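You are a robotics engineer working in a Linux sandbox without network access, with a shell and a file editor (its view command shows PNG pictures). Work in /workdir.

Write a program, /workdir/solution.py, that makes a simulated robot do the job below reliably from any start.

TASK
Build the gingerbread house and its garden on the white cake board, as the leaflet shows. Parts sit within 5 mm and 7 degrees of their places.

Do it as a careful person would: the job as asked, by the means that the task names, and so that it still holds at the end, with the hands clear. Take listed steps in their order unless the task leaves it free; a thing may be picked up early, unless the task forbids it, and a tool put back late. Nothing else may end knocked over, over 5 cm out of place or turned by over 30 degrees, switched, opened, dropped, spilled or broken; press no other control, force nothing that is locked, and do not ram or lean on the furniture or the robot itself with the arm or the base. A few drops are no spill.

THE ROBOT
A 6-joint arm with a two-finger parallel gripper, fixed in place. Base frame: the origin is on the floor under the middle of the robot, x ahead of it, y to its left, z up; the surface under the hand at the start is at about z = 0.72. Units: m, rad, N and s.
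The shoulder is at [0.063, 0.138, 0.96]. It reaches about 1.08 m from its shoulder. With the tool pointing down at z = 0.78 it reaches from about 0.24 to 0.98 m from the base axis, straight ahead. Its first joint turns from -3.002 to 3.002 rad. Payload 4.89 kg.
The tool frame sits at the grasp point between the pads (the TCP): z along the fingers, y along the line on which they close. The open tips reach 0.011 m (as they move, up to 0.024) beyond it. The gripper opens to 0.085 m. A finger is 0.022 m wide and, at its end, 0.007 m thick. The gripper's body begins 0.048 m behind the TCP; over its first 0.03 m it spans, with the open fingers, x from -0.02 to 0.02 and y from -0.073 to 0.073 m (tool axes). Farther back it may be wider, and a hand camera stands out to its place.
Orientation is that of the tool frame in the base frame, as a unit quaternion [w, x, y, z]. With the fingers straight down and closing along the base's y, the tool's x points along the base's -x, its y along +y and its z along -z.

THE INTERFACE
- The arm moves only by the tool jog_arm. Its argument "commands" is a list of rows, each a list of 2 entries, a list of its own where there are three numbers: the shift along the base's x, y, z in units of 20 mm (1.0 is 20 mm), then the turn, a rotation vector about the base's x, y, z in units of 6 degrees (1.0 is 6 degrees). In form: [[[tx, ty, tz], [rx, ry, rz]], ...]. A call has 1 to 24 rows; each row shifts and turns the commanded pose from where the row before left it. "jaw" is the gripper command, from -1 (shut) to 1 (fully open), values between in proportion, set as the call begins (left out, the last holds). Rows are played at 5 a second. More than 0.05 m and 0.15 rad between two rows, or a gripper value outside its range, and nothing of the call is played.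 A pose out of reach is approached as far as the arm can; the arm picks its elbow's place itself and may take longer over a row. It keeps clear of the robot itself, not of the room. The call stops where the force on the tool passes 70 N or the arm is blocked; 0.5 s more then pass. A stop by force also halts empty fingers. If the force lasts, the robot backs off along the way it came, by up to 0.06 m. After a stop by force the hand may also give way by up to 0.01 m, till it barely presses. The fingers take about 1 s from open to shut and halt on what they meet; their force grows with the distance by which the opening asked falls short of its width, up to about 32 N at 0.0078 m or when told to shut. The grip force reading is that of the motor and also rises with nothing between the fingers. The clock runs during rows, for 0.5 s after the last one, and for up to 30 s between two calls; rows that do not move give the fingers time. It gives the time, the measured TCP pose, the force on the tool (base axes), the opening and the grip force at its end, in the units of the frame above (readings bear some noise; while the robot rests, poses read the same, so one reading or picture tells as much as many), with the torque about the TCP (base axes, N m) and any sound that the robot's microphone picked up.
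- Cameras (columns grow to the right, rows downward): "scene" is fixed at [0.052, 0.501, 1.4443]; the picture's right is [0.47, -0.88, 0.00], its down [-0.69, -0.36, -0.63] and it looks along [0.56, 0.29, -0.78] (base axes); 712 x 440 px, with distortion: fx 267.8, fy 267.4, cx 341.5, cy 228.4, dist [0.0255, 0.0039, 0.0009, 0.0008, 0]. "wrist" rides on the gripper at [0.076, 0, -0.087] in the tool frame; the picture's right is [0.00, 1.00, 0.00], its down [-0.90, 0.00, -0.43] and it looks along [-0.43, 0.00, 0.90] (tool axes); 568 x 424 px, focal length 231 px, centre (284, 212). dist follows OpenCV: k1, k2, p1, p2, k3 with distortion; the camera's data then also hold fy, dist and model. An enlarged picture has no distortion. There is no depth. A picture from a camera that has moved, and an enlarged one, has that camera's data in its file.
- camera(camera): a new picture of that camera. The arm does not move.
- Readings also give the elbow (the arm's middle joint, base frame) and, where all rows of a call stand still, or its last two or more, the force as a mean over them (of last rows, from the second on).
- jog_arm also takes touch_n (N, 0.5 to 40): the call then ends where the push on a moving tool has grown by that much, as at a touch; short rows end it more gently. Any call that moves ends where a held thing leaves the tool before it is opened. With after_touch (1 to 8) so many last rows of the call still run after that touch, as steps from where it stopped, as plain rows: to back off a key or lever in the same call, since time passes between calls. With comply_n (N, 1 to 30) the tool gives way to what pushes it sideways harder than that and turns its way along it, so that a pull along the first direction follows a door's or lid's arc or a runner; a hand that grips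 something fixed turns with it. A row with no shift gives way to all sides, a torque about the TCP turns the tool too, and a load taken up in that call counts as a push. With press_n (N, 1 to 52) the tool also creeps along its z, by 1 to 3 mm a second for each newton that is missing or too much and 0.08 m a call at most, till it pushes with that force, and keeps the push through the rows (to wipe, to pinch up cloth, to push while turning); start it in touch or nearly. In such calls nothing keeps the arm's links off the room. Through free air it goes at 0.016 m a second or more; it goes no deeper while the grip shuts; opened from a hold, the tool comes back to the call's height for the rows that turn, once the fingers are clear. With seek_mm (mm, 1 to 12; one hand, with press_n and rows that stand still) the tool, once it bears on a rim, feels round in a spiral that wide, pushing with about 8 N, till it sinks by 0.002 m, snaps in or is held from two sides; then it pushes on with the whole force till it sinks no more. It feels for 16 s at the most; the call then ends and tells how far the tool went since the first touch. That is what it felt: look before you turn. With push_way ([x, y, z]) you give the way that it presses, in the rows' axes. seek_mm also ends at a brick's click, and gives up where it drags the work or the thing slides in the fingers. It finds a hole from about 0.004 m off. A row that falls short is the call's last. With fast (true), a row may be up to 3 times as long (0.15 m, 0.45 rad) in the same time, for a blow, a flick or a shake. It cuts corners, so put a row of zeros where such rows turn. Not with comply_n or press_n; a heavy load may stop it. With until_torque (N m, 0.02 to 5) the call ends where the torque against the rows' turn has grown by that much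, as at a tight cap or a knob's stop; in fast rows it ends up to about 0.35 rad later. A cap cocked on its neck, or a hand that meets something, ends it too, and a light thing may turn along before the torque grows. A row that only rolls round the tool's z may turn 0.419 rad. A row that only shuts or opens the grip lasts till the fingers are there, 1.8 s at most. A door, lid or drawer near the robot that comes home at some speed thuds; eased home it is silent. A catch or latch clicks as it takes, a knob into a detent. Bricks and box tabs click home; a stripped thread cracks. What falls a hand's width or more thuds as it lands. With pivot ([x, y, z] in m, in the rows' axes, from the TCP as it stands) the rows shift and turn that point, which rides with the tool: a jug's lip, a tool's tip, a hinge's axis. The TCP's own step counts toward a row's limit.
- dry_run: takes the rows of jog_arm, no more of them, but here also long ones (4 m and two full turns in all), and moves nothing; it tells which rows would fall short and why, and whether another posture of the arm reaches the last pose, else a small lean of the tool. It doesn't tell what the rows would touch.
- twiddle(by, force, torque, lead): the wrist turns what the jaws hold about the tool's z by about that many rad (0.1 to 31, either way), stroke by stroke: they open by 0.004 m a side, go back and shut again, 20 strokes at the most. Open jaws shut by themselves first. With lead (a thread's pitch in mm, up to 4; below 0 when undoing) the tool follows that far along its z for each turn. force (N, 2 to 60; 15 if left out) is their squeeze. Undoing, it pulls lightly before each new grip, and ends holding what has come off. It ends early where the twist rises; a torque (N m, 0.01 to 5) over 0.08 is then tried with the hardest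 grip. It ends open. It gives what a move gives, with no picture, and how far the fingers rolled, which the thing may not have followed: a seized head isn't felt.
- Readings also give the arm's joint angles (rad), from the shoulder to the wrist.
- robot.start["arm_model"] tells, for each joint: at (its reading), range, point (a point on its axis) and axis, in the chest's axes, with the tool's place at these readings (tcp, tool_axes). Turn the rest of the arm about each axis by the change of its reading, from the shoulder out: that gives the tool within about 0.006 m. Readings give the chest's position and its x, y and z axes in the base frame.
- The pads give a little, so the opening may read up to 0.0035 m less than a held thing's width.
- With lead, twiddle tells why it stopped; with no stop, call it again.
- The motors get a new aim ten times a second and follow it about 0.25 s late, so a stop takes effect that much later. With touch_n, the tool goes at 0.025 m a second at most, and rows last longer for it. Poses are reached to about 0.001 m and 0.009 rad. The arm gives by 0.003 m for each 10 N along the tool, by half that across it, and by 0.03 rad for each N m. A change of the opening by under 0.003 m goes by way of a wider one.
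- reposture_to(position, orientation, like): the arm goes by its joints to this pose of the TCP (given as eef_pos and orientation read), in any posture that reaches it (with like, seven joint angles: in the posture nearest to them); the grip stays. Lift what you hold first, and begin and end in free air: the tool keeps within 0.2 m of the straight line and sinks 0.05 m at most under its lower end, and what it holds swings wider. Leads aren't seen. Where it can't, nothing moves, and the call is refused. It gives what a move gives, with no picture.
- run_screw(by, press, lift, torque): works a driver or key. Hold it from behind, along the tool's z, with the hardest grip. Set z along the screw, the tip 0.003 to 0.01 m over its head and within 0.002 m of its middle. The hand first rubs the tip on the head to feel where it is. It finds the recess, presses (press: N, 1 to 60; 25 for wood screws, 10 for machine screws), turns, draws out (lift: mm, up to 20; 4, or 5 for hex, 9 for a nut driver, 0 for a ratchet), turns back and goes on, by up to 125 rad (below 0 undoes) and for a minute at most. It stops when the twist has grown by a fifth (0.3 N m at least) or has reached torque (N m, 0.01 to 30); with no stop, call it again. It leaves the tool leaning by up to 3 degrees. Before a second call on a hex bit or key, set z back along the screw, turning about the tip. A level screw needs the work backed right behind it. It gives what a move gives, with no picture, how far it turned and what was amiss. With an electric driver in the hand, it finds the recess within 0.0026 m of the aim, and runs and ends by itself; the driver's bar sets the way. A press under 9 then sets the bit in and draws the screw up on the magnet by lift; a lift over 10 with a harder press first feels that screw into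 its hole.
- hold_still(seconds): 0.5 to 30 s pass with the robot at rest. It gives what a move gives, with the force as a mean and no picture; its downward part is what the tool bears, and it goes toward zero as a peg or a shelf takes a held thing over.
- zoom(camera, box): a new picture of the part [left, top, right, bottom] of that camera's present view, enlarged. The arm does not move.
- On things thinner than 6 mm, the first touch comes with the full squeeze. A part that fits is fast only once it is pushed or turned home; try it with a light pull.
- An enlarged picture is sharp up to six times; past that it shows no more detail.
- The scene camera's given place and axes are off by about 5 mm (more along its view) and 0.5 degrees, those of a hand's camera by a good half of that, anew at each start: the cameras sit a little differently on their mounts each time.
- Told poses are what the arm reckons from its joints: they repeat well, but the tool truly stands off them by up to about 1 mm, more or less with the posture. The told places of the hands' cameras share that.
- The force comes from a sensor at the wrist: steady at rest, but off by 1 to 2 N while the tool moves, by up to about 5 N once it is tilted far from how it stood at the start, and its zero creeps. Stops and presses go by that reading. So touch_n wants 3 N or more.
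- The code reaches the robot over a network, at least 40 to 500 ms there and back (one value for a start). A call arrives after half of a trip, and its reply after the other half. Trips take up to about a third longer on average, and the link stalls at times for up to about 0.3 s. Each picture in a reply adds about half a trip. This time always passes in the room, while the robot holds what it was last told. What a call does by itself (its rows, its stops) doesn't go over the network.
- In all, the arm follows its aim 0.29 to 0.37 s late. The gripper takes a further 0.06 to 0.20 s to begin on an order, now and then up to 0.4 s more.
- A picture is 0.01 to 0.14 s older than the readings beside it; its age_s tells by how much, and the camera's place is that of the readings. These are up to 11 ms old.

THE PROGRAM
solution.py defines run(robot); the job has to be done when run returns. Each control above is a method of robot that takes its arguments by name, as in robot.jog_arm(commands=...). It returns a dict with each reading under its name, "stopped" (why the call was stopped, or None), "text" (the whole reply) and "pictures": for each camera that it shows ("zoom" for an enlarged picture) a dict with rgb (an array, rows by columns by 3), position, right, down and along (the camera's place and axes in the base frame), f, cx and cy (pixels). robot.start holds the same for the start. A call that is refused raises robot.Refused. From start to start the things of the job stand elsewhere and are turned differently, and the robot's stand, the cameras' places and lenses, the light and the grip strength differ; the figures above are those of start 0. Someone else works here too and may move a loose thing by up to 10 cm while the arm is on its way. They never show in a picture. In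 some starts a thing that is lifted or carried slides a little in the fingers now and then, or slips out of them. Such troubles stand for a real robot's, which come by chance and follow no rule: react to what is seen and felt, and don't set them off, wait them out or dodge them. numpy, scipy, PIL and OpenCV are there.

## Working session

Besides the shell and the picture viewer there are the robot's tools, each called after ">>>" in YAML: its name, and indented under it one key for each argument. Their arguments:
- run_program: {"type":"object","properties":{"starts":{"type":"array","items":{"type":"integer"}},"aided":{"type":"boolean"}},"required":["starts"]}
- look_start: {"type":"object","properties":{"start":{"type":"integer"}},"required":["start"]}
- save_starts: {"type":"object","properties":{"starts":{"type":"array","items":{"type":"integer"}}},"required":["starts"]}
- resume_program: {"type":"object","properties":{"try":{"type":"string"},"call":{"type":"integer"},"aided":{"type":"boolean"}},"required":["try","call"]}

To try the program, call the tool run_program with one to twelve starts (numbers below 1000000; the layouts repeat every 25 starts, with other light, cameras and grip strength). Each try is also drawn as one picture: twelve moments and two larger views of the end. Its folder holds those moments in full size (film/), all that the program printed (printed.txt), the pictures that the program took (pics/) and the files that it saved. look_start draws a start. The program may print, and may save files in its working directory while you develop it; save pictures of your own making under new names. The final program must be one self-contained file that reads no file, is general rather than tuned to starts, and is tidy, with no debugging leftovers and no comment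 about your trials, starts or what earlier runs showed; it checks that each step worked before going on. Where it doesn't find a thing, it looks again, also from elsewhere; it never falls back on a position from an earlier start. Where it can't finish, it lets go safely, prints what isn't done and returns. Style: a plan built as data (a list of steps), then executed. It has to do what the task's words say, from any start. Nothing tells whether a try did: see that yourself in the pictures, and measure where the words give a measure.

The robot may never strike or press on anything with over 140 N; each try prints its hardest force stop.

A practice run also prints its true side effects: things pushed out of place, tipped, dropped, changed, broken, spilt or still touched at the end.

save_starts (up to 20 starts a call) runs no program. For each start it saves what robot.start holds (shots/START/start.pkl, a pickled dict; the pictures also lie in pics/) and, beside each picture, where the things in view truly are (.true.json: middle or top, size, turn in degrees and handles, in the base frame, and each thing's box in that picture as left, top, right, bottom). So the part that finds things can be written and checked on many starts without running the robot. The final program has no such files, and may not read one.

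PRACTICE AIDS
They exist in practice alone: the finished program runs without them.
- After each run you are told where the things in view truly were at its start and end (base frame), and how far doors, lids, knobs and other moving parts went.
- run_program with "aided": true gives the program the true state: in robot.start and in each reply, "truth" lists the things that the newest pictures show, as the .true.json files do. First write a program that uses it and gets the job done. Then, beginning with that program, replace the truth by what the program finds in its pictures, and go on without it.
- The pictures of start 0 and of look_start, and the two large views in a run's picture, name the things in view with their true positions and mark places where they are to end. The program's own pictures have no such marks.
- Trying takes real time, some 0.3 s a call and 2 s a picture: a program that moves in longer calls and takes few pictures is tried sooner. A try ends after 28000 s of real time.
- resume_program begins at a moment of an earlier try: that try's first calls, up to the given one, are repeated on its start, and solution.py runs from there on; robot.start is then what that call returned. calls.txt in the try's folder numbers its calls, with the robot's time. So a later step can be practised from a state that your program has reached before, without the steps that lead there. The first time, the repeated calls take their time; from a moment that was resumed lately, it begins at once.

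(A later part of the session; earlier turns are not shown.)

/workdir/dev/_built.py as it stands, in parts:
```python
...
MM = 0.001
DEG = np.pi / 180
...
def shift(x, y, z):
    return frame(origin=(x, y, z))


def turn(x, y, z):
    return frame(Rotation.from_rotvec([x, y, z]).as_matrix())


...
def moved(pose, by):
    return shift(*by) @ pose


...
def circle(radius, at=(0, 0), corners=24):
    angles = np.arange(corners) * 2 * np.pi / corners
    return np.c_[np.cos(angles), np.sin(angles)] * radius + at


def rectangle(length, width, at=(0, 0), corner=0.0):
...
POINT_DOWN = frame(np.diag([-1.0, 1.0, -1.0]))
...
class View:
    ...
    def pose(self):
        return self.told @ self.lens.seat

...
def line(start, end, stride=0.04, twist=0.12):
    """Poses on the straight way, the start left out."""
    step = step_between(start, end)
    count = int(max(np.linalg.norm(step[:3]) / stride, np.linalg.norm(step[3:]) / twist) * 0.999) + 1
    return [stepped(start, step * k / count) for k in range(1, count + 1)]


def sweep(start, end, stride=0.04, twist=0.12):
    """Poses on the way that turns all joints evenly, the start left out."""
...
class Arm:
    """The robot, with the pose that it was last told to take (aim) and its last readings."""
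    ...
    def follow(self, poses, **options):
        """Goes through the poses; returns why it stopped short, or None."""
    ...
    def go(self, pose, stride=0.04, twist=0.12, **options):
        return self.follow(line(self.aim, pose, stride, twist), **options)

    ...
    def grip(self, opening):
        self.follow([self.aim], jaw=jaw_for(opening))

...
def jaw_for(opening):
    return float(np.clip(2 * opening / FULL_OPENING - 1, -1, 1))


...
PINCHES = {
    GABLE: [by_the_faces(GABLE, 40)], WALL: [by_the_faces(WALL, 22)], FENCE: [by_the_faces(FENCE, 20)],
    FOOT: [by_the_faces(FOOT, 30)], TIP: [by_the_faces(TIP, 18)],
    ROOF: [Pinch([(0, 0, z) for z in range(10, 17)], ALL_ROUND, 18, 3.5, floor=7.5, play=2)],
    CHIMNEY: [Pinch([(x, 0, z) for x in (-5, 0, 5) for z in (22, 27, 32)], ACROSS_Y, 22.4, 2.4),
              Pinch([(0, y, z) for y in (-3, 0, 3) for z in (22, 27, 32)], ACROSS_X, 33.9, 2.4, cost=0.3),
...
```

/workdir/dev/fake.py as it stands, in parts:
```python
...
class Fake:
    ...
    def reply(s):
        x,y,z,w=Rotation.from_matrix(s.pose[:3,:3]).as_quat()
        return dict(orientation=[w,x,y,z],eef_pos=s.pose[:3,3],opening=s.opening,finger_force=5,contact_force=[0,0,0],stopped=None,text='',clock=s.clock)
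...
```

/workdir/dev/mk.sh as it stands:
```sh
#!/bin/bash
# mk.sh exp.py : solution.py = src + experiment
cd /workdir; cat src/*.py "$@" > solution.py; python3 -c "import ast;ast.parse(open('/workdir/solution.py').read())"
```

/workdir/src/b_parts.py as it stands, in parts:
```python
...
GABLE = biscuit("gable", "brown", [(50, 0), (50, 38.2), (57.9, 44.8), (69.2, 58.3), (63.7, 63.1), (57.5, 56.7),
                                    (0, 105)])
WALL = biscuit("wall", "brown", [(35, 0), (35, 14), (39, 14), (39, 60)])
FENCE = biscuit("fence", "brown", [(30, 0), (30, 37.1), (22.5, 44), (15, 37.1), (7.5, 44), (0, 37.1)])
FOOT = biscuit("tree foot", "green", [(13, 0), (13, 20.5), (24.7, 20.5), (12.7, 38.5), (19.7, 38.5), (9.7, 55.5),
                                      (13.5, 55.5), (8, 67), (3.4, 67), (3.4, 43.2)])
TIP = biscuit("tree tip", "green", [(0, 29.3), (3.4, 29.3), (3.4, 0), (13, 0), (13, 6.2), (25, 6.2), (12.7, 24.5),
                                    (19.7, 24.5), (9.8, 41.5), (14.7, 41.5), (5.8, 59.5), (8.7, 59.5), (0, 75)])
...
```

```bash
cd /workdir; tail -n 20 runs/017*/log.txt
```

```text
==> runs/017_start125/log.txt <==
stick 4.4: 5.2/0.1 3.7: 4.4/21.5 3.0: 4.4/7.5 2.0: 4.4/20.7
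tree tip  ask 4.4 yaw 0 side 0.0 pre 30: 6.0/5.0 6.0/4.3 6.0/4.4 6.0/4.4
tree tip  ask 4.4 yaw 0 side 2.5 pre 14: 6.5/5.0(T0.03)>6.0/4.7 6.0/4.4(T0.02)>6.0/4.9 6.5/5.3(T0.03)>6.0/4.2 6.0/4.8(T0.02)>6.0/4.2
tree foot ask 5.1 yaw 0 side 0.0 pre 12: 6.0/0.5 6.0/4.8 6.0/0.1 6.0/5.0
tree foot ask 4.4 yaw 9 side 0.0 pre 14: 8.1/18.5(T0.38)>6.0/15.7 8.3/19.4(T0.37)>6.0/15.7 8.1/18.0(T0.36)>6.0/15.2 8.1/18.3(T0.37)>6.0/15.7
gable     ask 4.4 yaw 0 side 0.0 pre 12: 6.0/4.6 6.0/4.2 6.0/4.1 6.0/4.3
gable     ask 3.0 yaw 6 side 0.0 pre 14: 7.5/19.7(T0.36)>6.0/16.8 8.1/11.5(T0.22)>6.0/9.0 8.1/11.8(T0.23)>6.0/9.5 8.1/11.8(T0.29)>6.0/9.1
wall      ask 4.4 yaw 0 side 0.0 pre 12: 6.0/4.6 6.0/4.6 6.0/4.1 6.0/4.8
wall      ask 4.4 yaw 6 side 0.0 pre 14: 7.5/7.5(T0.14)>6.0/5.2 8.1/7.9(T0.14)>6.0/4.3 7.5/7.3(T0.14)>6.0/4.5 8.1/7.3(T0.13)>6.0/3.9
fence     ask 4.4 yaw 0 side 0.0 pre 12: 6.0/4.1 6.0/4.7 6.0/4.5 6.0/4.4
fence     ask 4.4 yaw 6 side 0.0 pre 14: 7.5/7.6(T0.16)>6.0/4.2 7.5/8.1(T0.15)>6.0/4.0 8.1/8.1(T0.15)>6.0/4.4 7.5/8.1(T0.15)>6.0/4.1
real 241.3651225566864 sim 232.1

==> runs/017_start50/log.txt <==
stick 4.4: 4.7/2.4 3.7: 4.7/4.4 3.0: 3.9/28.4 2.0: 3.9/9.7
tree tip  ask 4.4 yaw 0 side 0.0 pre 30: 5.9/6.4 5.9/6.2 5.9/6.3 5.9/6.4
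tree tip  ask 4.4 yaw 0 side 2.5 pre 14: 5.9/7.0(T0.01)>5.9/6.1 5.9/6.2(T-0.01)>5.9/5.9 5.9/6.3(T0.01)>5.9/6.6 5.9/6.6(T0.01)>5.9/6.7
tree foot ask 5.1 yaw 0 side 0.0 pre 12: 5.9/0.1 5.9/0.0 5.9/0.1 5.9/5.4
tree foot ask 4.4 yaw 9 side 0.0 pre 14: 8.6/11.6(T0.21)>5.9/6.6 8.6/11.6(T0.20)>5.9/6.4 8.2/10.9(T0.18)>5.9/6.2 8.2/11.2(T0.19)>5.9/6.5
gable     ask 4.4 yaw 0 side 0.0 pre 12: 5.9/6.0 5.9/6.4 5.9/6.5 5.9/6.3
gable     ask 3.0 yaw 6 side 0.0 pre 14: 3.1/19.5X
wall      ask 4.4 yaw 0 side 0.0 pre 12: 5.9/6.4 5.9/6.2 5.9/5.9 5.9/6.4
wall      ask 4.4 yaw 6 side 0.0 pre 14: 8.2/9.1(T0.14)>5.9/5.5 7.4/9.4(T0.15)>5.9/5.9 7.4/9.7(T0.16)>5.9/5.8 7.4/9.4(T0.15)>5.9/6.0
fence     ask 4.4 yaw 0 side 0.0 pre 12: 5.9/6.2 5.9/6.1 5.9/5.8 5.9/5.8
fence     ask 4.4 yaw 6 side 0.0 pre 14: 7.4/10.2(T0.18)>5.9/6.3 7.4/10.4(T0.19)>5.9/6.3 7.4/10.2(T0.17)>5.9/5.7 7.4/9.9(T0.18)>5.9/5.5
real 243.97201132774353 sim 231.8
```

```bash
cd /workdir; cat > dev/exp9.py <<'EOF'

LOG=open('log.txt','w')
def log(*a):
    print(*a,file=LOG); LOG.flush()
import time
def run(robot):
    t0=time.time(); arm=Arm(robot); rng=np.random.default_rng(int(robot.start['pictures']['wrist']['rgb'].sum()))
    def hop(pose,z):
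        a=moved(arm.aim,(0,0,max(0,z-arm.aim[2,3]))); b=moved(pose,(0,0,max(0,z-pose[2,3])))
        arm.follow(line(arm.aim,a)+sweep(a,b)+line(b,pose))
    P=((TIP,.7302,.3062),(TIP,.6718,.364),(FOOT,.387,.6622),(FOOT,.3336,.6088),(GABLE,.288,.762),(GABLE,.235,.7084),(WALL,.1728,.6648),(WALL,.2574,.5796),(FENCE,.208,.5365),(FENCE,.1303,.6146))
    owed=0
    for sh,x,y in P:
        pin=PINCHES[sh][0]; g=shift(x,y,.7285)@turn(0,0,-45*DEG)@shift(0,0,pin.spots[:,2].min()-0.0026+0.0244)@POINT_DOWN
        hop(moved(g,(0,0,.06)),0.92); arm.grip(14*MM); arm.go(g,0.01); owed+=20
        for rep in range(min(owed,40)):
            owed-=1
            pre=rng.uniform(10,24) if rng.random()<0.7 else rng.uniform(8.2,9.5); mm=rng.uniform(3.9,5.3); side=rng.normal()*0.4; yaw=rng.normal()*0.5
            arm.follow([g@shift(0,side*MM,0)@turn(0,0,yaw*DEG)],jaw=jaw_for(pre*MM)); before=arm.opening; c=arm.reply['clock']; early='heard' in arm.reply['text']
            arm.grip(mm*MM); X='heard' in arm.reply['text']
            log(sh.name.replace(' ','_'),'%.2f %.2f %.2f %.2f %.1f %d %d %.2f'%(pre,before*1e3,mm,arm.opening*1e3,arm.squeeze,X,early,arm.reply['clock']-c))
            if X: break
        arm.grip(0.02)
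    hop(moved(g,(0,0,.1)),0.92); arm.grip(0); log('#max',arm.squeeze,'real',time.time()-t0,'sim',arm.reply['clock'])
EOF
dev/mk.sh dev/exp9.py
```

```text
(no output)
```

>>> run_program:
  starts: [50,100,150,175,200,225]

```text
start 50: the program ran to its end; ended at 517 s after 307 calls; force stops 0; side effects: gb gable0 broken; gb wall0 broken; gb trunk0 broken; gb tip0 broken; gb fence0 broken; gb gable1 broken; picture: runs/018_start50/film.png
truly, at the start (base frame, m): slotted cake board middle [0.48, 0.476, 0.729], turned -43.0 degrees; gingerbread gable middle [0.235, 0.709, 0.781], turned -45.0 degrees; gingerbread wall middle [0.172, 0.665, 0.759], turned -45.0 degrees; gingerbread roof middle [0.622, 0.259, 0.738], turned -45.0 degrees; gingerbread fence middle [0.13, 0.615, 0.751], turned -45.0 degrees; tree biscuit foot middle [0.333, 0.609, 0.762], turned -45.0 degrees; tree biscuit tip middle [0.672, 0.365, 0.766], turned -45.0 degrees; pink lollipop middle [0.837, 0.357, 0.727], turned -18.0 degrees; gingerbread gable middle [0.288, 0.762, 0.781], turned -45.0 degrees; gingerbread wall middle [0.257, 0.58, 0.759], turned -45.0 degrees; gingerbread roof middle [0.702, 0.18, 0.738], turned -45.0 degrees; gingerbread fence middle [0.208, 0.537, 0.751], turned -45.0 degrees; tree biscuit foot middle [0.387, 0.662, 0.762], turned -45.0 degrees; tree biscuit tip middle [0.73, 0.307, 0.766], turned -45.0 degrees; pink lollipop middle [0.812, 0.093, 0.727], turned -56.0 degrees; gingerbread chimney middle [0.879, 0.298, 0.741], turned 143.0 degrees
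truly, at the end (base frame, m): slotted cake board middle [0.48, 0.476, 0.729], turned -43.0 degrees; gingerbread gable middle [0.235, 0.709, 0.781], turned -45.0 degrees; gingerbread wall middle [0.173, 0.665, 0.759], turned -44.0 degrees; gingerbread roof middle [0.622, 0.259, 0.738], turned -45.0 degrees; gingerbread fence middle [0.13, 0.615, 0.751], turned -45.0 degrees; tree biscuit foot middle [0.334, 0.61, 0.762], turned -45.0 degrees; tree biscuit tip middle [-9.546, -2.475, -59.962], turned -45.0 degrees; pink lollipop middle [0.837, 0.357, 0.727], turned -18.0 degrees; gingerbread gable middle [0.288, 0.762, 0.781], turned -46.0 degrees; gingerbread wall middle [0.258, 0.58, 0.759], turned -45.0 degrees; gingerbread roof middle [0.702, 0.18, 0.738], turned -45.0 degrees; tree biscuit foot middle [-13.789, 1.768, -59.967], turned -45.0 degrees; tree biscuit tip middle [-14.496, 2.475, -59.962], turned -45.0 degrees; pink lollipop middle [0.812, 0.093, 0.727], turned -56.0 degrees; gingerbread chimney middle [0.879, 0.298, 0.741], turned 143.0 degrees; red gumdrop middle [0.959, 0.139, 0.73], turned -47.0 degrees

start 100: the program ran to its end; ended at 264 s after 158 calls; force stops 0; side effects: gb gable0 broken; gb wall0 broken; gb trunk0 broken; gb tip0 broken; gb fence0 broken; gb gable1 broken; picture: runs/018_start100/film.png
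truly, at the start (base frame, m): slotted cake board middle [0.48, 0.476, 0.729], turned -43.0 degrees; gingerbread gable middle [0.235, 0.709, 0.781], turned -45.0 degrees; gingerbread wall middle [0.172, 0.665, 0.759], turned -45.0 degrees; gingerbread roof middle [0.622, 0.259, 0.738], turned -45.0 degrees; gingerbread fence middle [0.13, 0.615, 0.751], turned -45.0 degrees; tree biscuit foot middle [0.333, 0.609, 0.762], turned -45.0 degrees; tree biscuit tip middle [0.672, 0.365, 0.766], turned -45.0 degrees; pink lollipop middle [0.837, 0.357, 0.727], turned -18.0 degrees; gingerbread gable middle [0.288, 0.762, 0.781], turned -45.0 degrees; gingerbread wall middle [0.257, 0.58, 0.759], turned -45.0 degrees; gingerbread roof middle [0.702, 0.18, 0.738], turned -45.0 degrees; gingerbread fence middle [0.208, 0.537, 0.751], turned -45.0 degrees; tree biscuit foot middle [0.387, 0.662, 0.762], turned -45.0 degrees; tree biscuit tip middle [0.73, 0.307, 0.766], turned -45.0 degrees; pink lollipop middle [0.812, 0.093, 0.727], turned -56.0 degrees; gingerbread chimney middle [0.879, 0.298, 0.741], turned 143.0 degrees
truly, at the end (base frame, m): slotted cake board middle [0.48, 0.476, 0.729], turned -43.0 degrees; gingerbread gable middle [0.235, 0.708, 0.781], turned -46.0 degrees; gingerbread wall middle [0.172, 0.665, 0.759], turned -45.0 degrees; gingerbread roof middle [0.622, 0.259, 0.738], turned -45.0 degrees; gingerbread fence middle [0.13, 0.615, 0.751], turned -45.0 degrees; tree biscuit foot middle [0.333, 0.609, 0.762], turned -45.0 degrees; tree biscuit tip middle [-9.546, -2.475, -59.962], turned -44.0 degrees; pink lollipop middle [0.837, 0.357, 0.727], turned -18.0 degrees; gingerbread gable middle [0.288, 0.761, 0.781], turned -45.0 degrees;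 gingerbread wall middle [0.257, 0.58, 0.759], turned -45.0 degrees; gingerbread roof middle [0.702, 0.18, 0.738], turned -45.0 degrees; tree biscuit foot middle [-13.789, 1.768, -59.967], turned -44.0 degrees; tree biscuit tip middle [-14.496, 2.475, -59.962], turned -45.0 degrees; pink lollipop middle [0.812, 0.093, 0.727], turned -56.0 degrees; gingerbread chimney middle [0.879, 0.298, 0.741], turned 143.0 degrees; red gumdrop middle [0.959, 0.139, 0.73], turned -47.0 degrees

start 150: the program ran to its end; ended at 171 s after 82 calls; force stops 0; side effects: gb gable0 broken; gb wall0 broken; gb trunk0 broken; gb tip0 broken; gb fence0 broken; gb gable1 broken; picture: runs/018_start150/film.png
truly, at the start (base frame, m): slotted cake board middle [0.48, 0.476, 0.729], turned -43.0 degrees; gingerbread gable middle [0.235, 0.709, 0.781], turned -45.0 degrees; gingerbread wall middle [0.172, 0.665, 0.759], turned -45.0 degrees; gingerbread roof middle [0.622, 0.259, 0.738], turned -45.0 degrees; gingerbread fence middle [0.13, 0.615, 0.751], turned -45.0 degrees; tree biscuit foot middle [0.333, 0.609, 0.762], turned -45.0 degrees; tree biscuit tip middle [0.672, 0.365, 0.766], turned -45.0 degrees; pink lollipop middle [0.837, 0.357, 0.727], turned -18.0 degrees; gingerbread gable middle [0.288, 0.762, 0.781], turned -45.0 degrees; gingerbread wall middle [0.257, 0.58, 0.759], turned -45.0 degrees; gingerbread roof middle [0.702, 0.18, 0.738], turned -45.0 degrees; gingerbread fence middle [0.208, 0.537, 0.751], turned -45.0 degrees; tree biscuit foot middle [0.387, 0.662, 0.762], turned -45.0 degrees; tree biscuit tip middle [0.73, 0.307, 0.766], turned -45.0 degrees; pink lollipop middle [0.812, 0.093, 0.727], turned -56.0 degrees; gingerbread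 chimney middle [0.879, 0.298, 0.741], turned 143.0 degrees
truly, at the end (base frame, m): slotted cake board middle [0.48, 0.476, 0.729], turned -43.0 degrees; gingerbread gable middle [0.235, 0.709, 0.781], turned -44.0 degrees; gingerbread wall middle [0.173, 0.665, 0.759], turned -45.0 degrees; gingerbread roof middle [0.622, 0.259, 0.738], turned -45.0 degrees; gingerbread fence middle [0.13, 0.615, 0.751], turned -46.0 degrees; tree biscuit foot middle [0.333, 0.609, 0.762], turned -45.0 degrees; tree biscuit tip middle [-9.546, -2.475, -59.962], turned -45.0 degrees; pink lollipop middle [0.837, 0.357, 0.727], turned -18.0 degrees; gingerbread gable middle [0.288, 0.762, 0.781], turned -45.0 degrees; gingerbread wall middle [0.257, 0.58, 0.759], turned -45.0 degrees; gingerbread roof middle [0.702, 0.18, 0.738], turned -45.0 degrees; tree biscuit foot middle [-13.788, 1.768, -59.967], turned -45.0 degrees; tree biscuit tip middle [-14.496, 2.475, -59.962], turned -45.0 degrees; gingerbread chimney middle [0.879, 0.298, 0.741], turned 143.0 degrees; orange gumdrop middle [0.869, 0.246, 0.729], turned 83.0 degrees; cream biscuit board middle [0.247, 0.654, 0.729], turned -45.0 degrees

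start 175: the program ran to its end; ended at 331 s after 184 calls; force stops 0; side effects: gb gable0 broken; gb wall0 broken; gb trunk0 broken; gb tip0 broken; gb fence0 broken; gb gable1 broken; picture: runs/018_start175/film.png
truly, at the start (base frame, m): slotted cake board middle [0.48, 0.476, 0.729], turned -43.0 degrees; gingerbread gable middle [0.235, 0.709, 0.781], turned -45.0 degrees; gingerbread wall middle [0.172, 0.665, 0.759], turned -45.0 degrees; gingerbread roof middle [0.622, 0.259, 0.738], turned -45.0 degrees; gingerbread fence middle [0.13, 0.615, 0.751], turned -45.0 degrees; tree biscuit foot middle [0.333, 0.609, 0.762], turned -45.0 degrees; tree biscuit tip middle [0.672, 0.365, 0.766], turned -45.0 degrees; pink lollipop middle [0.837, 0.357, 0.727], turned -18.0 degrees; gingerbread gable middle [0.288, 0.762, 0.781], turned -45.0 degrees; gingerbread wall middle [0.257, 0.58, 0.759], turned -45.0 degrees; gingerbread roof middle [0.702, 0.18, 0.738], turned -45.0 degrees; gingerbread fence middle [0.208, 0.537, 0.751], turned -45.0 degrees; tree biscuit foot middle [0.387, 0.662, 0.762], turned -45.0 degrees; tree biscuit tip middle [0.73, 0.307, 0.766], turned -45.0 degrees; pink lollipop middle [0.812, 0.093, 0.727], turned -56.0 degrees; gingerbread chimney middle [0.879, 0.298, 0.741], turned 143.0 degrees
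truly, at the end (base frame, m): slotted cake board middle [0.48, 0.476, 0.729], turned -43.0 degrees; gingerbread gable middle [0.234, 0.708, 0.781], turned -45.0 degrees; gingerbread wall middle [0.172, 0.665, 0.759], turned -46.0 degrees; gingerbread roof middle [0.622, 0.259, 0.738], turned -45.0 degrees; gingerbread fence middle [0.129, 0.615, 0.751], turned -45.0 degrees; tree biscuit foot middle [0.332, 0.609, 0.762], turned -44.0 degrees; tree biscuit tip middle [-9.546, -2.475, -59.962], turned -45.0 degrees; pink lollipop middle [0.837, 0.357, 0.727], turned -18.0 degrees; gingerbread gable middle [0.288, 0.761, 0.781], turned -46.0 degrees; gingerbread wall middle [0.256, 0.58, 0.759], turned -45.0 degrees; gingerbread roof middle [0.702, 0.18, 0.738], turned -45.0 degrees; tree biscuit foot middle [-13.789, 1.768, -59.967], turned -45.0 degrees; tree biscuit tip middle [-14.496, 2.475, -59.962], turned -46.0 degrees; pink lollipop middle [0.812, 0.093, 0.727], turned -56.0 degrees; gingerbread chimney middle [0.879, 0.298, 0.741], turned 143.0 degrees; red gumdrop middle [0.959, 0.139, 0.73], turned -47.0 degrees

start 200: the program ran to its end; ended at 152 s after 87 calls; force stops 0; side effects: gb gable0 broken; gb wall0 broken; gb trunk0 broken; gb tip0 broken; gb fence0 broken; gb gable1 broken; picture: runs/018_start200/film.png
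truly, at the start (base frame, m): slotted cake board middle [0.48, 0.476, 0.729], turned -43.0 degrees; gingerbread gable middle [0.235, 0.709, 0.781], turned -45.0 degrees; gingerbread wall middle [0.172, 0.665, 0.759], turned -45.0 degrees; gingerbread roof middle [0.622, 0.259, 0.738], turned -45.0 degrees; gingerbread fence middle [0.13, 0.615, 0.751], turned -45.0 degrees; tree biscuit foot middle [0.333, 0.609, 0.762], turned -45.0 degrees; tree biscuit tip middle [0.672, 0.365, 0.766], turned -45.0 degrees; pink lollipop middle [0.837, 0.357, 0.727], turned -18.0 degrees; gingerbread gable middle [0.288, 0.762, 0.781], turned -45.0 degrees; gingerbread wall middle [0.257, 0.58, 0.759], turned -45.0 degrees; gingerbread roof middle [0.702, 0.18, 0.738], turned -45.0 degrees; gingerbread fence middle [0.208, 0.537, 0.751], turned -45.0 degrees; tree biscuit foot middle [0.387, 0.662, 0.762], turned -45.0 degrees; tree biscuit tip middle [0.73, 0.307, 0.766], turned -45.0 degrees; pink lollipop middle [0.812, 0.093, 0.727], turned -56.0 degrees; gingerbread chimney middle [0.879, 0.298, 0.741], turned 143.0 degrees
truly, at the end (base frame, m): slotted cake board middle [0.48, 0.476, 0.729], turned -43.0 degrees; gingerbread gable middle [0.235, 0.709, 0.781], turned -45.0 degrees; gingerbread wall middle [0.173, 0.665, 0.759], turned -45.0 degrees; gingerbread roof middle [0.622, 0.259, 0.738], turned -45.0 degrees; gingerbread fence middle [0.13, 0.615, 0.751], turned -45.0 degrees; tree biscuit foot middle [0.333, 0.609, 0.762], turned -45.0 degrees; tree biscuit tip middle [-9.546, -2.475, -59.962], turned -45.0 degrees; pink lollipop middle [0.837, 0.357, 0.727], turned -18.0 degrees; gingerbread gable middle [0.288, 0.762, 0.781], turned -45.0 degrees;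 gingerbread wall middle [0.257, 0.58, 0.759], turned -46.0 degrees; gingerbread roof middle [0.702, 0.18, 0.738], turned -45.0 degrees; tree biscuit foot middle [-13.788, 1.768, -59.967], turned -45.0 degrees; tree biscuit tip middle [-14.496, 2.475, -59.962], turned -46.0 degrees; pink lollipop middle [0.812, 0.093, 0.727], turned -56.0 degrees; gingerbread chimney middle [0.879, 0.298, 0.741], turned 143.0 degrees; red gumdrop middle [0.959, 0.139, 0.73], turned -47.0 degrees

start 225: the program ran to its end; ended at 351 s after 216 calls; force stops 0; side effects: gb gable0 broken; gb wall0 broken; gb trunk0 broken; gb tip0 broken; gb fence0 broken; gb gable1 broken; picture: runs/018_start225/film.png
truly, at the start (base frame, m): slotted cake board middle [0.48, 0.476, 0.729], turned -43.0 degrees; gingerbread gable middle [0.235, 0.709, 0.781], turned -45.0 degrees; gingerbread wall middle [0.172, 0.665, 0.759], turned -45.0 degrees; gingerbread roof middle [0.622, 0.259, 0.738], turned -45.0 degrees; gingerbread fence middle [0.13, 0.615, 0.751], turned -45.0 degrees; tree biscuit foot middle [0.333, 0.609, 0.762], turned -45.0 degrees; tree biscuit tip middle [0.672, 0.365, 0.766], turned -45.0 degrees; pink lollipop middle [0.837, 0.357, 0.727], turned -18.0 degrees; gingerbread gable middle [0.288, 0.762, 0.781], turned -45.0 degrees; gingerbread wall middle [0.257, 0.58, 0.759], turned -45.0 degrees; gingerbread roof middle [0.702, 0.18, 0.738], turned -45.0 degrees; gingerbread fence middle [0.208, 0.537, 0.751], turned -45.0 degrees; tree biscuit foot middle [0.387, 0.662, 0.762], turned -45.0 degrees; tree biscuit tip middle [0.73, 0.307, 0.766], turned -45.0 degrees; pink lollipop middle [0.812, 0.093, 0.727], turned -56.0 degrees; gingerbread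 chimney middle [0.879, 0.298, 0.741], turned 143.0 degrees
truly, at the end (base frame, m): slotted cake board middle [0.48, 0.476, 0.729], turned -43.0 degrees; gingerbread gable middle [0.235, 0.709, 0.781], turned -46.0 degrees; gingerbread wall middle [0.172, 0.665, 0.759], turned -46.0 degrees; gingerbread roof middle [0.622, 0.259, 0.738], turned -45.0 degrees; gingerbread fence middle [0.13, 0.616, 0.751], turned -45.0 degrees; tree biscuit foot middle [-8.839, -3.182, -59.967], turned -45.0 degrees; tree biscuit tip middle [-9.546, -2.475, -59.962], turned -46.0 degrees; pink lollipop middle [0.837, 0.357, 0.727], turned -18.0 degrees; gingerbread gable middle [0.288, 0.762, 0.781], turned -45.0 degrees; gingerbread wall middle [0.258, 0.58, 0.759], turned -45.0 degrees; gingerbread roof middle [0.702, 0.18, 0.738], turned -45.0 degrees; gingerbread fence middle [0.208, 0.538, 0.751], turned -45.0 degrees; tree biscuit foot middle [-13.788, 1.768, -59.967], turned -45.0 degrees; tree biscuit tip middle [0.73, 0.307, 0.766], turned -45.0 degrees; pink lollipop middle [0.812, 0.093, 0.727], turned -56.0 degrees; gingerbread chimney middle [0.879, 0.298, 0.741], turned 143.0 degrees
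```

```bash
cd /workdir; grep '#' runs/018*/log.txt; cat > dev/t16.py <<'EOF'
import glob,numpy as np,cv2,sys
fs=sorted(glob.glob(f'/workdir/runs/{sys.argv[1]}*/log.txt')); ims=[]
for f in fs:
    L=[l.split() for l in open(f)]; mx=float([l for l in L if l[0]=='#max'][0][1]); D=np.array([l[1:] for l in L if l[0][0]!='#'],float)
    im=np.full((330,420,3),255,np.uint8)
    for a in (4,4.5,5): cv2.line(im,(int((a-3.8)*260),0),(int((a-3.8)*260),330),(220,220,220)); cv2.putText(im,str(a),(int((a-3.8)*260),325),0,0.4,(0,0,0))
    for p in (10,15,20): cv2.line(im,(0,int(320-(p-7)*17)),(420,int(320-(p-7)*17)),(220,220,220)); cv2.putText(im,str(p),(0,int(320-(p-7)*17)),0,0.4,(0,0,0))
    for pre,bef,mm,op,F,X,early,dt in D:
        c=(0,0,255) if X else (255,0,255) if F>0.45*mx else (0,160,255) if F>0.27*mx else (0,160,0) if F>0.16*mx else (255,120,0) if F>0.06*mx else (150,150,150)
        cv2.circle(im,(int((mm-3.8)*260),int(320-(bef-7)*17)),6 if X else 3,c,-1)
    cv2.putText(im,f.split('/')[-2][4:]+' max %.0f n %d'%(mx,len(D)),(100,14),0,0.5,(0,0,0)); cv2.rectangle(im,(0,0),(419,329),(0,0,0)); ims.append(im)
    print(f.split('/')[-2],[(l[0],*l[2:6],l[8]) for l in L if l[0][0]!='#' and l[6]=='1'])
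while len(ims)%3: ims.append(ims[0]*0)
cv2.imwrite('/workdir/pics/m.png',np.vstack([np.hstack(ims[k:k+3]) for k in range(0,len(ims),3)]))
EOF
python3 dev/t16.py 018 | tr -d "'"
```

```text
runs/018_start100/log.txt:#max 31.4 real 273.97188568115234 sim 264.1
runs/018_start150/log.txt:#max 31.9 real 155.18950748443604 sim 171.2
runs/018_start175/log.txt:#max 25.9 real 358.18974447250366 sim 330.4
runs/018_start200/log.txt:#max 29.2 real 139.64112663269043 sim 151.6
runs/018_start225/log.txt:#max 21.9 real 395.841721534729 sim 351.2
runs/018_start50/log.txt:#max 26.8 real 567.083390712738 sim 517.3
018_start100 [(tree_tip, 10.90, 4.04, 9.20, 38.9, 1.30), (tree_tip, 22.10, 5.12, 12.50, 39.1, 2.50), (tree_foot, 15.80, 4.03, 7.90, 16.5, 2.00), (tree_foot, 20.10, 3.99, 5.90, 38.0, 1.50), (gable, 14.90, 4.07, 5.90, 36.7, 1.50), (gable, 7.90, 5.18, 5.90, 36.0, 1.70), (wall, 19.10, 4.52, 5.90, 37.6, 1.60), (wall, 14.90, 4.05, 5.90, 37.2, 1.20), (fence, 20.80, 4.07, 5.90, 37.6, 2.10), (fence, 14.90, 3.94, 5.90, 38.0, 1.40)]
018_start150 [(tree_tip, 18.50, 4.08, 9.10, 25.4, 2.60), (tree_tip, 10.90, 5.01, 6.60, 37.9, 1.60), (tree_foot, 8.00, 4.18, 11.90, 38.1, 2.00), (tree_foot, 10.10, 4.19, 5.90, 38.1, 1.50), (gable, 11.20, 4.24, 5.90, 37.4, 1.80), (gable, 16.10, 4.04, 5.90, 37.4, 1.90), (wall, 10.10, 4.12, 5.90, 37.2, 1.60), (wall, 14.70, 4.05, 5.90, 37.3, 1.70), (fence, 18.90, 4.04, 5.90, 37.6, 2.40), (fence, 8.40, 3.92, 5.90, 37.5, 2.20)]
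018_start175 [(tree_tip, 14.80, 5.03, 8.60, 11.2, 2.40), (tree_tip, 18.70, 4.90, 8.30, 8.5, 2.30), (tree_foot, 22.70, 4.94, 7.90, 10.7, 2.60), (tree_foot, 20.20, 4.99, 6.10, 31.6, 2.20), (gable, 22.00, 4.93, 6.10, 2.9, 1.90), (gable, 18.00, 5.04, 6.10, 29.9, 1.40), (wall, 15.80, 4.97, 6.10, 3.1, 2.10), (wall, 22.70, 4.93, 6.10, 3.1, 2.20), (fence, 11.50, 4.06, 6.10, 31.6, 1.30), (fence, 10.80, 5.18, 6.10, 32.0, 1.60)]
018_start200 [(tree_tip, 18.70, 4.05, 8.80, 22.7, 2.20), (tree_tip, 12.00, 3.98, 6.70, 35.3, 1.60), (tree_foot, 8.00, 4.96, 8.50, 35.7, 1.70), (tree_foot, 10.00, 4.20, 6.00, 35.2, 1.20), (gable, 8.00, 4.46, 6.00, 31.8, 1.70), (gable, 12.70, 3.99, 6.00, 34.3, 1.20), (wall, 8.00, 4.96, 6.00, 34.7, 1.70), (wall, 20.00, 4.14, 6.00, 34.4, 2.10), (fence, 24.00, 3.92, 6.00, 35.0, 1.60), (fence, 22.50, 4.37, 6.00, 34.7, 1.40)]
018_start225 [(tree_tip, 18.20, 5.05, 6.90, 26.2, 1.80), (tree_foot, 14.90, 5.12, 11.90, 15.7, 2.20), (tree_foot, 9.90, 5.01, 6.90, 4.3, 2.40), (gable, 22.40, 4.59, 5.90, 24.2, 1.60), (gable, 20.80, 5.09, 5.90, 24.8, 1.20), (wall, 15.80, 4.98, 5.90, 24.6, 1.60), (wall, 7.90, 5.25, 5.90, 24.1, 1.70), (fence, 7.90, 5.23, 5.90, 25.0, 1.70), (fence, 16.80, 4.93, 5.90, 1.9, 2.10)]
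018_start50 [(tree_tip, 14.80, 4.97, 9.00, 10.1, 2.20), (tree_tip, 14.00, 5.01, 8.20, 9.9, 2.20), (tree_foot, 18.70, 4.89, 8.20, 8.4, 2.20), (tree_foot, 14.80, 5.01, 5.90, 31.9, 1.50), (gable, 18.70, 5.09, 5.90, 29.2, 1.80), (gable, 17.90, 4.89, 5.90, 31.2, 1.70), (wall, 18.70, 4.97, 5.90, 30.8, 1.70), (wall, 8.20, 5.02, 5.90, 31.1, 1.70), (fence, 8.20, 4.80, 5.90, 32.3, 1.70), (fence, 20.70, 5.28, 5.90, 31.0, 1.60)]
```

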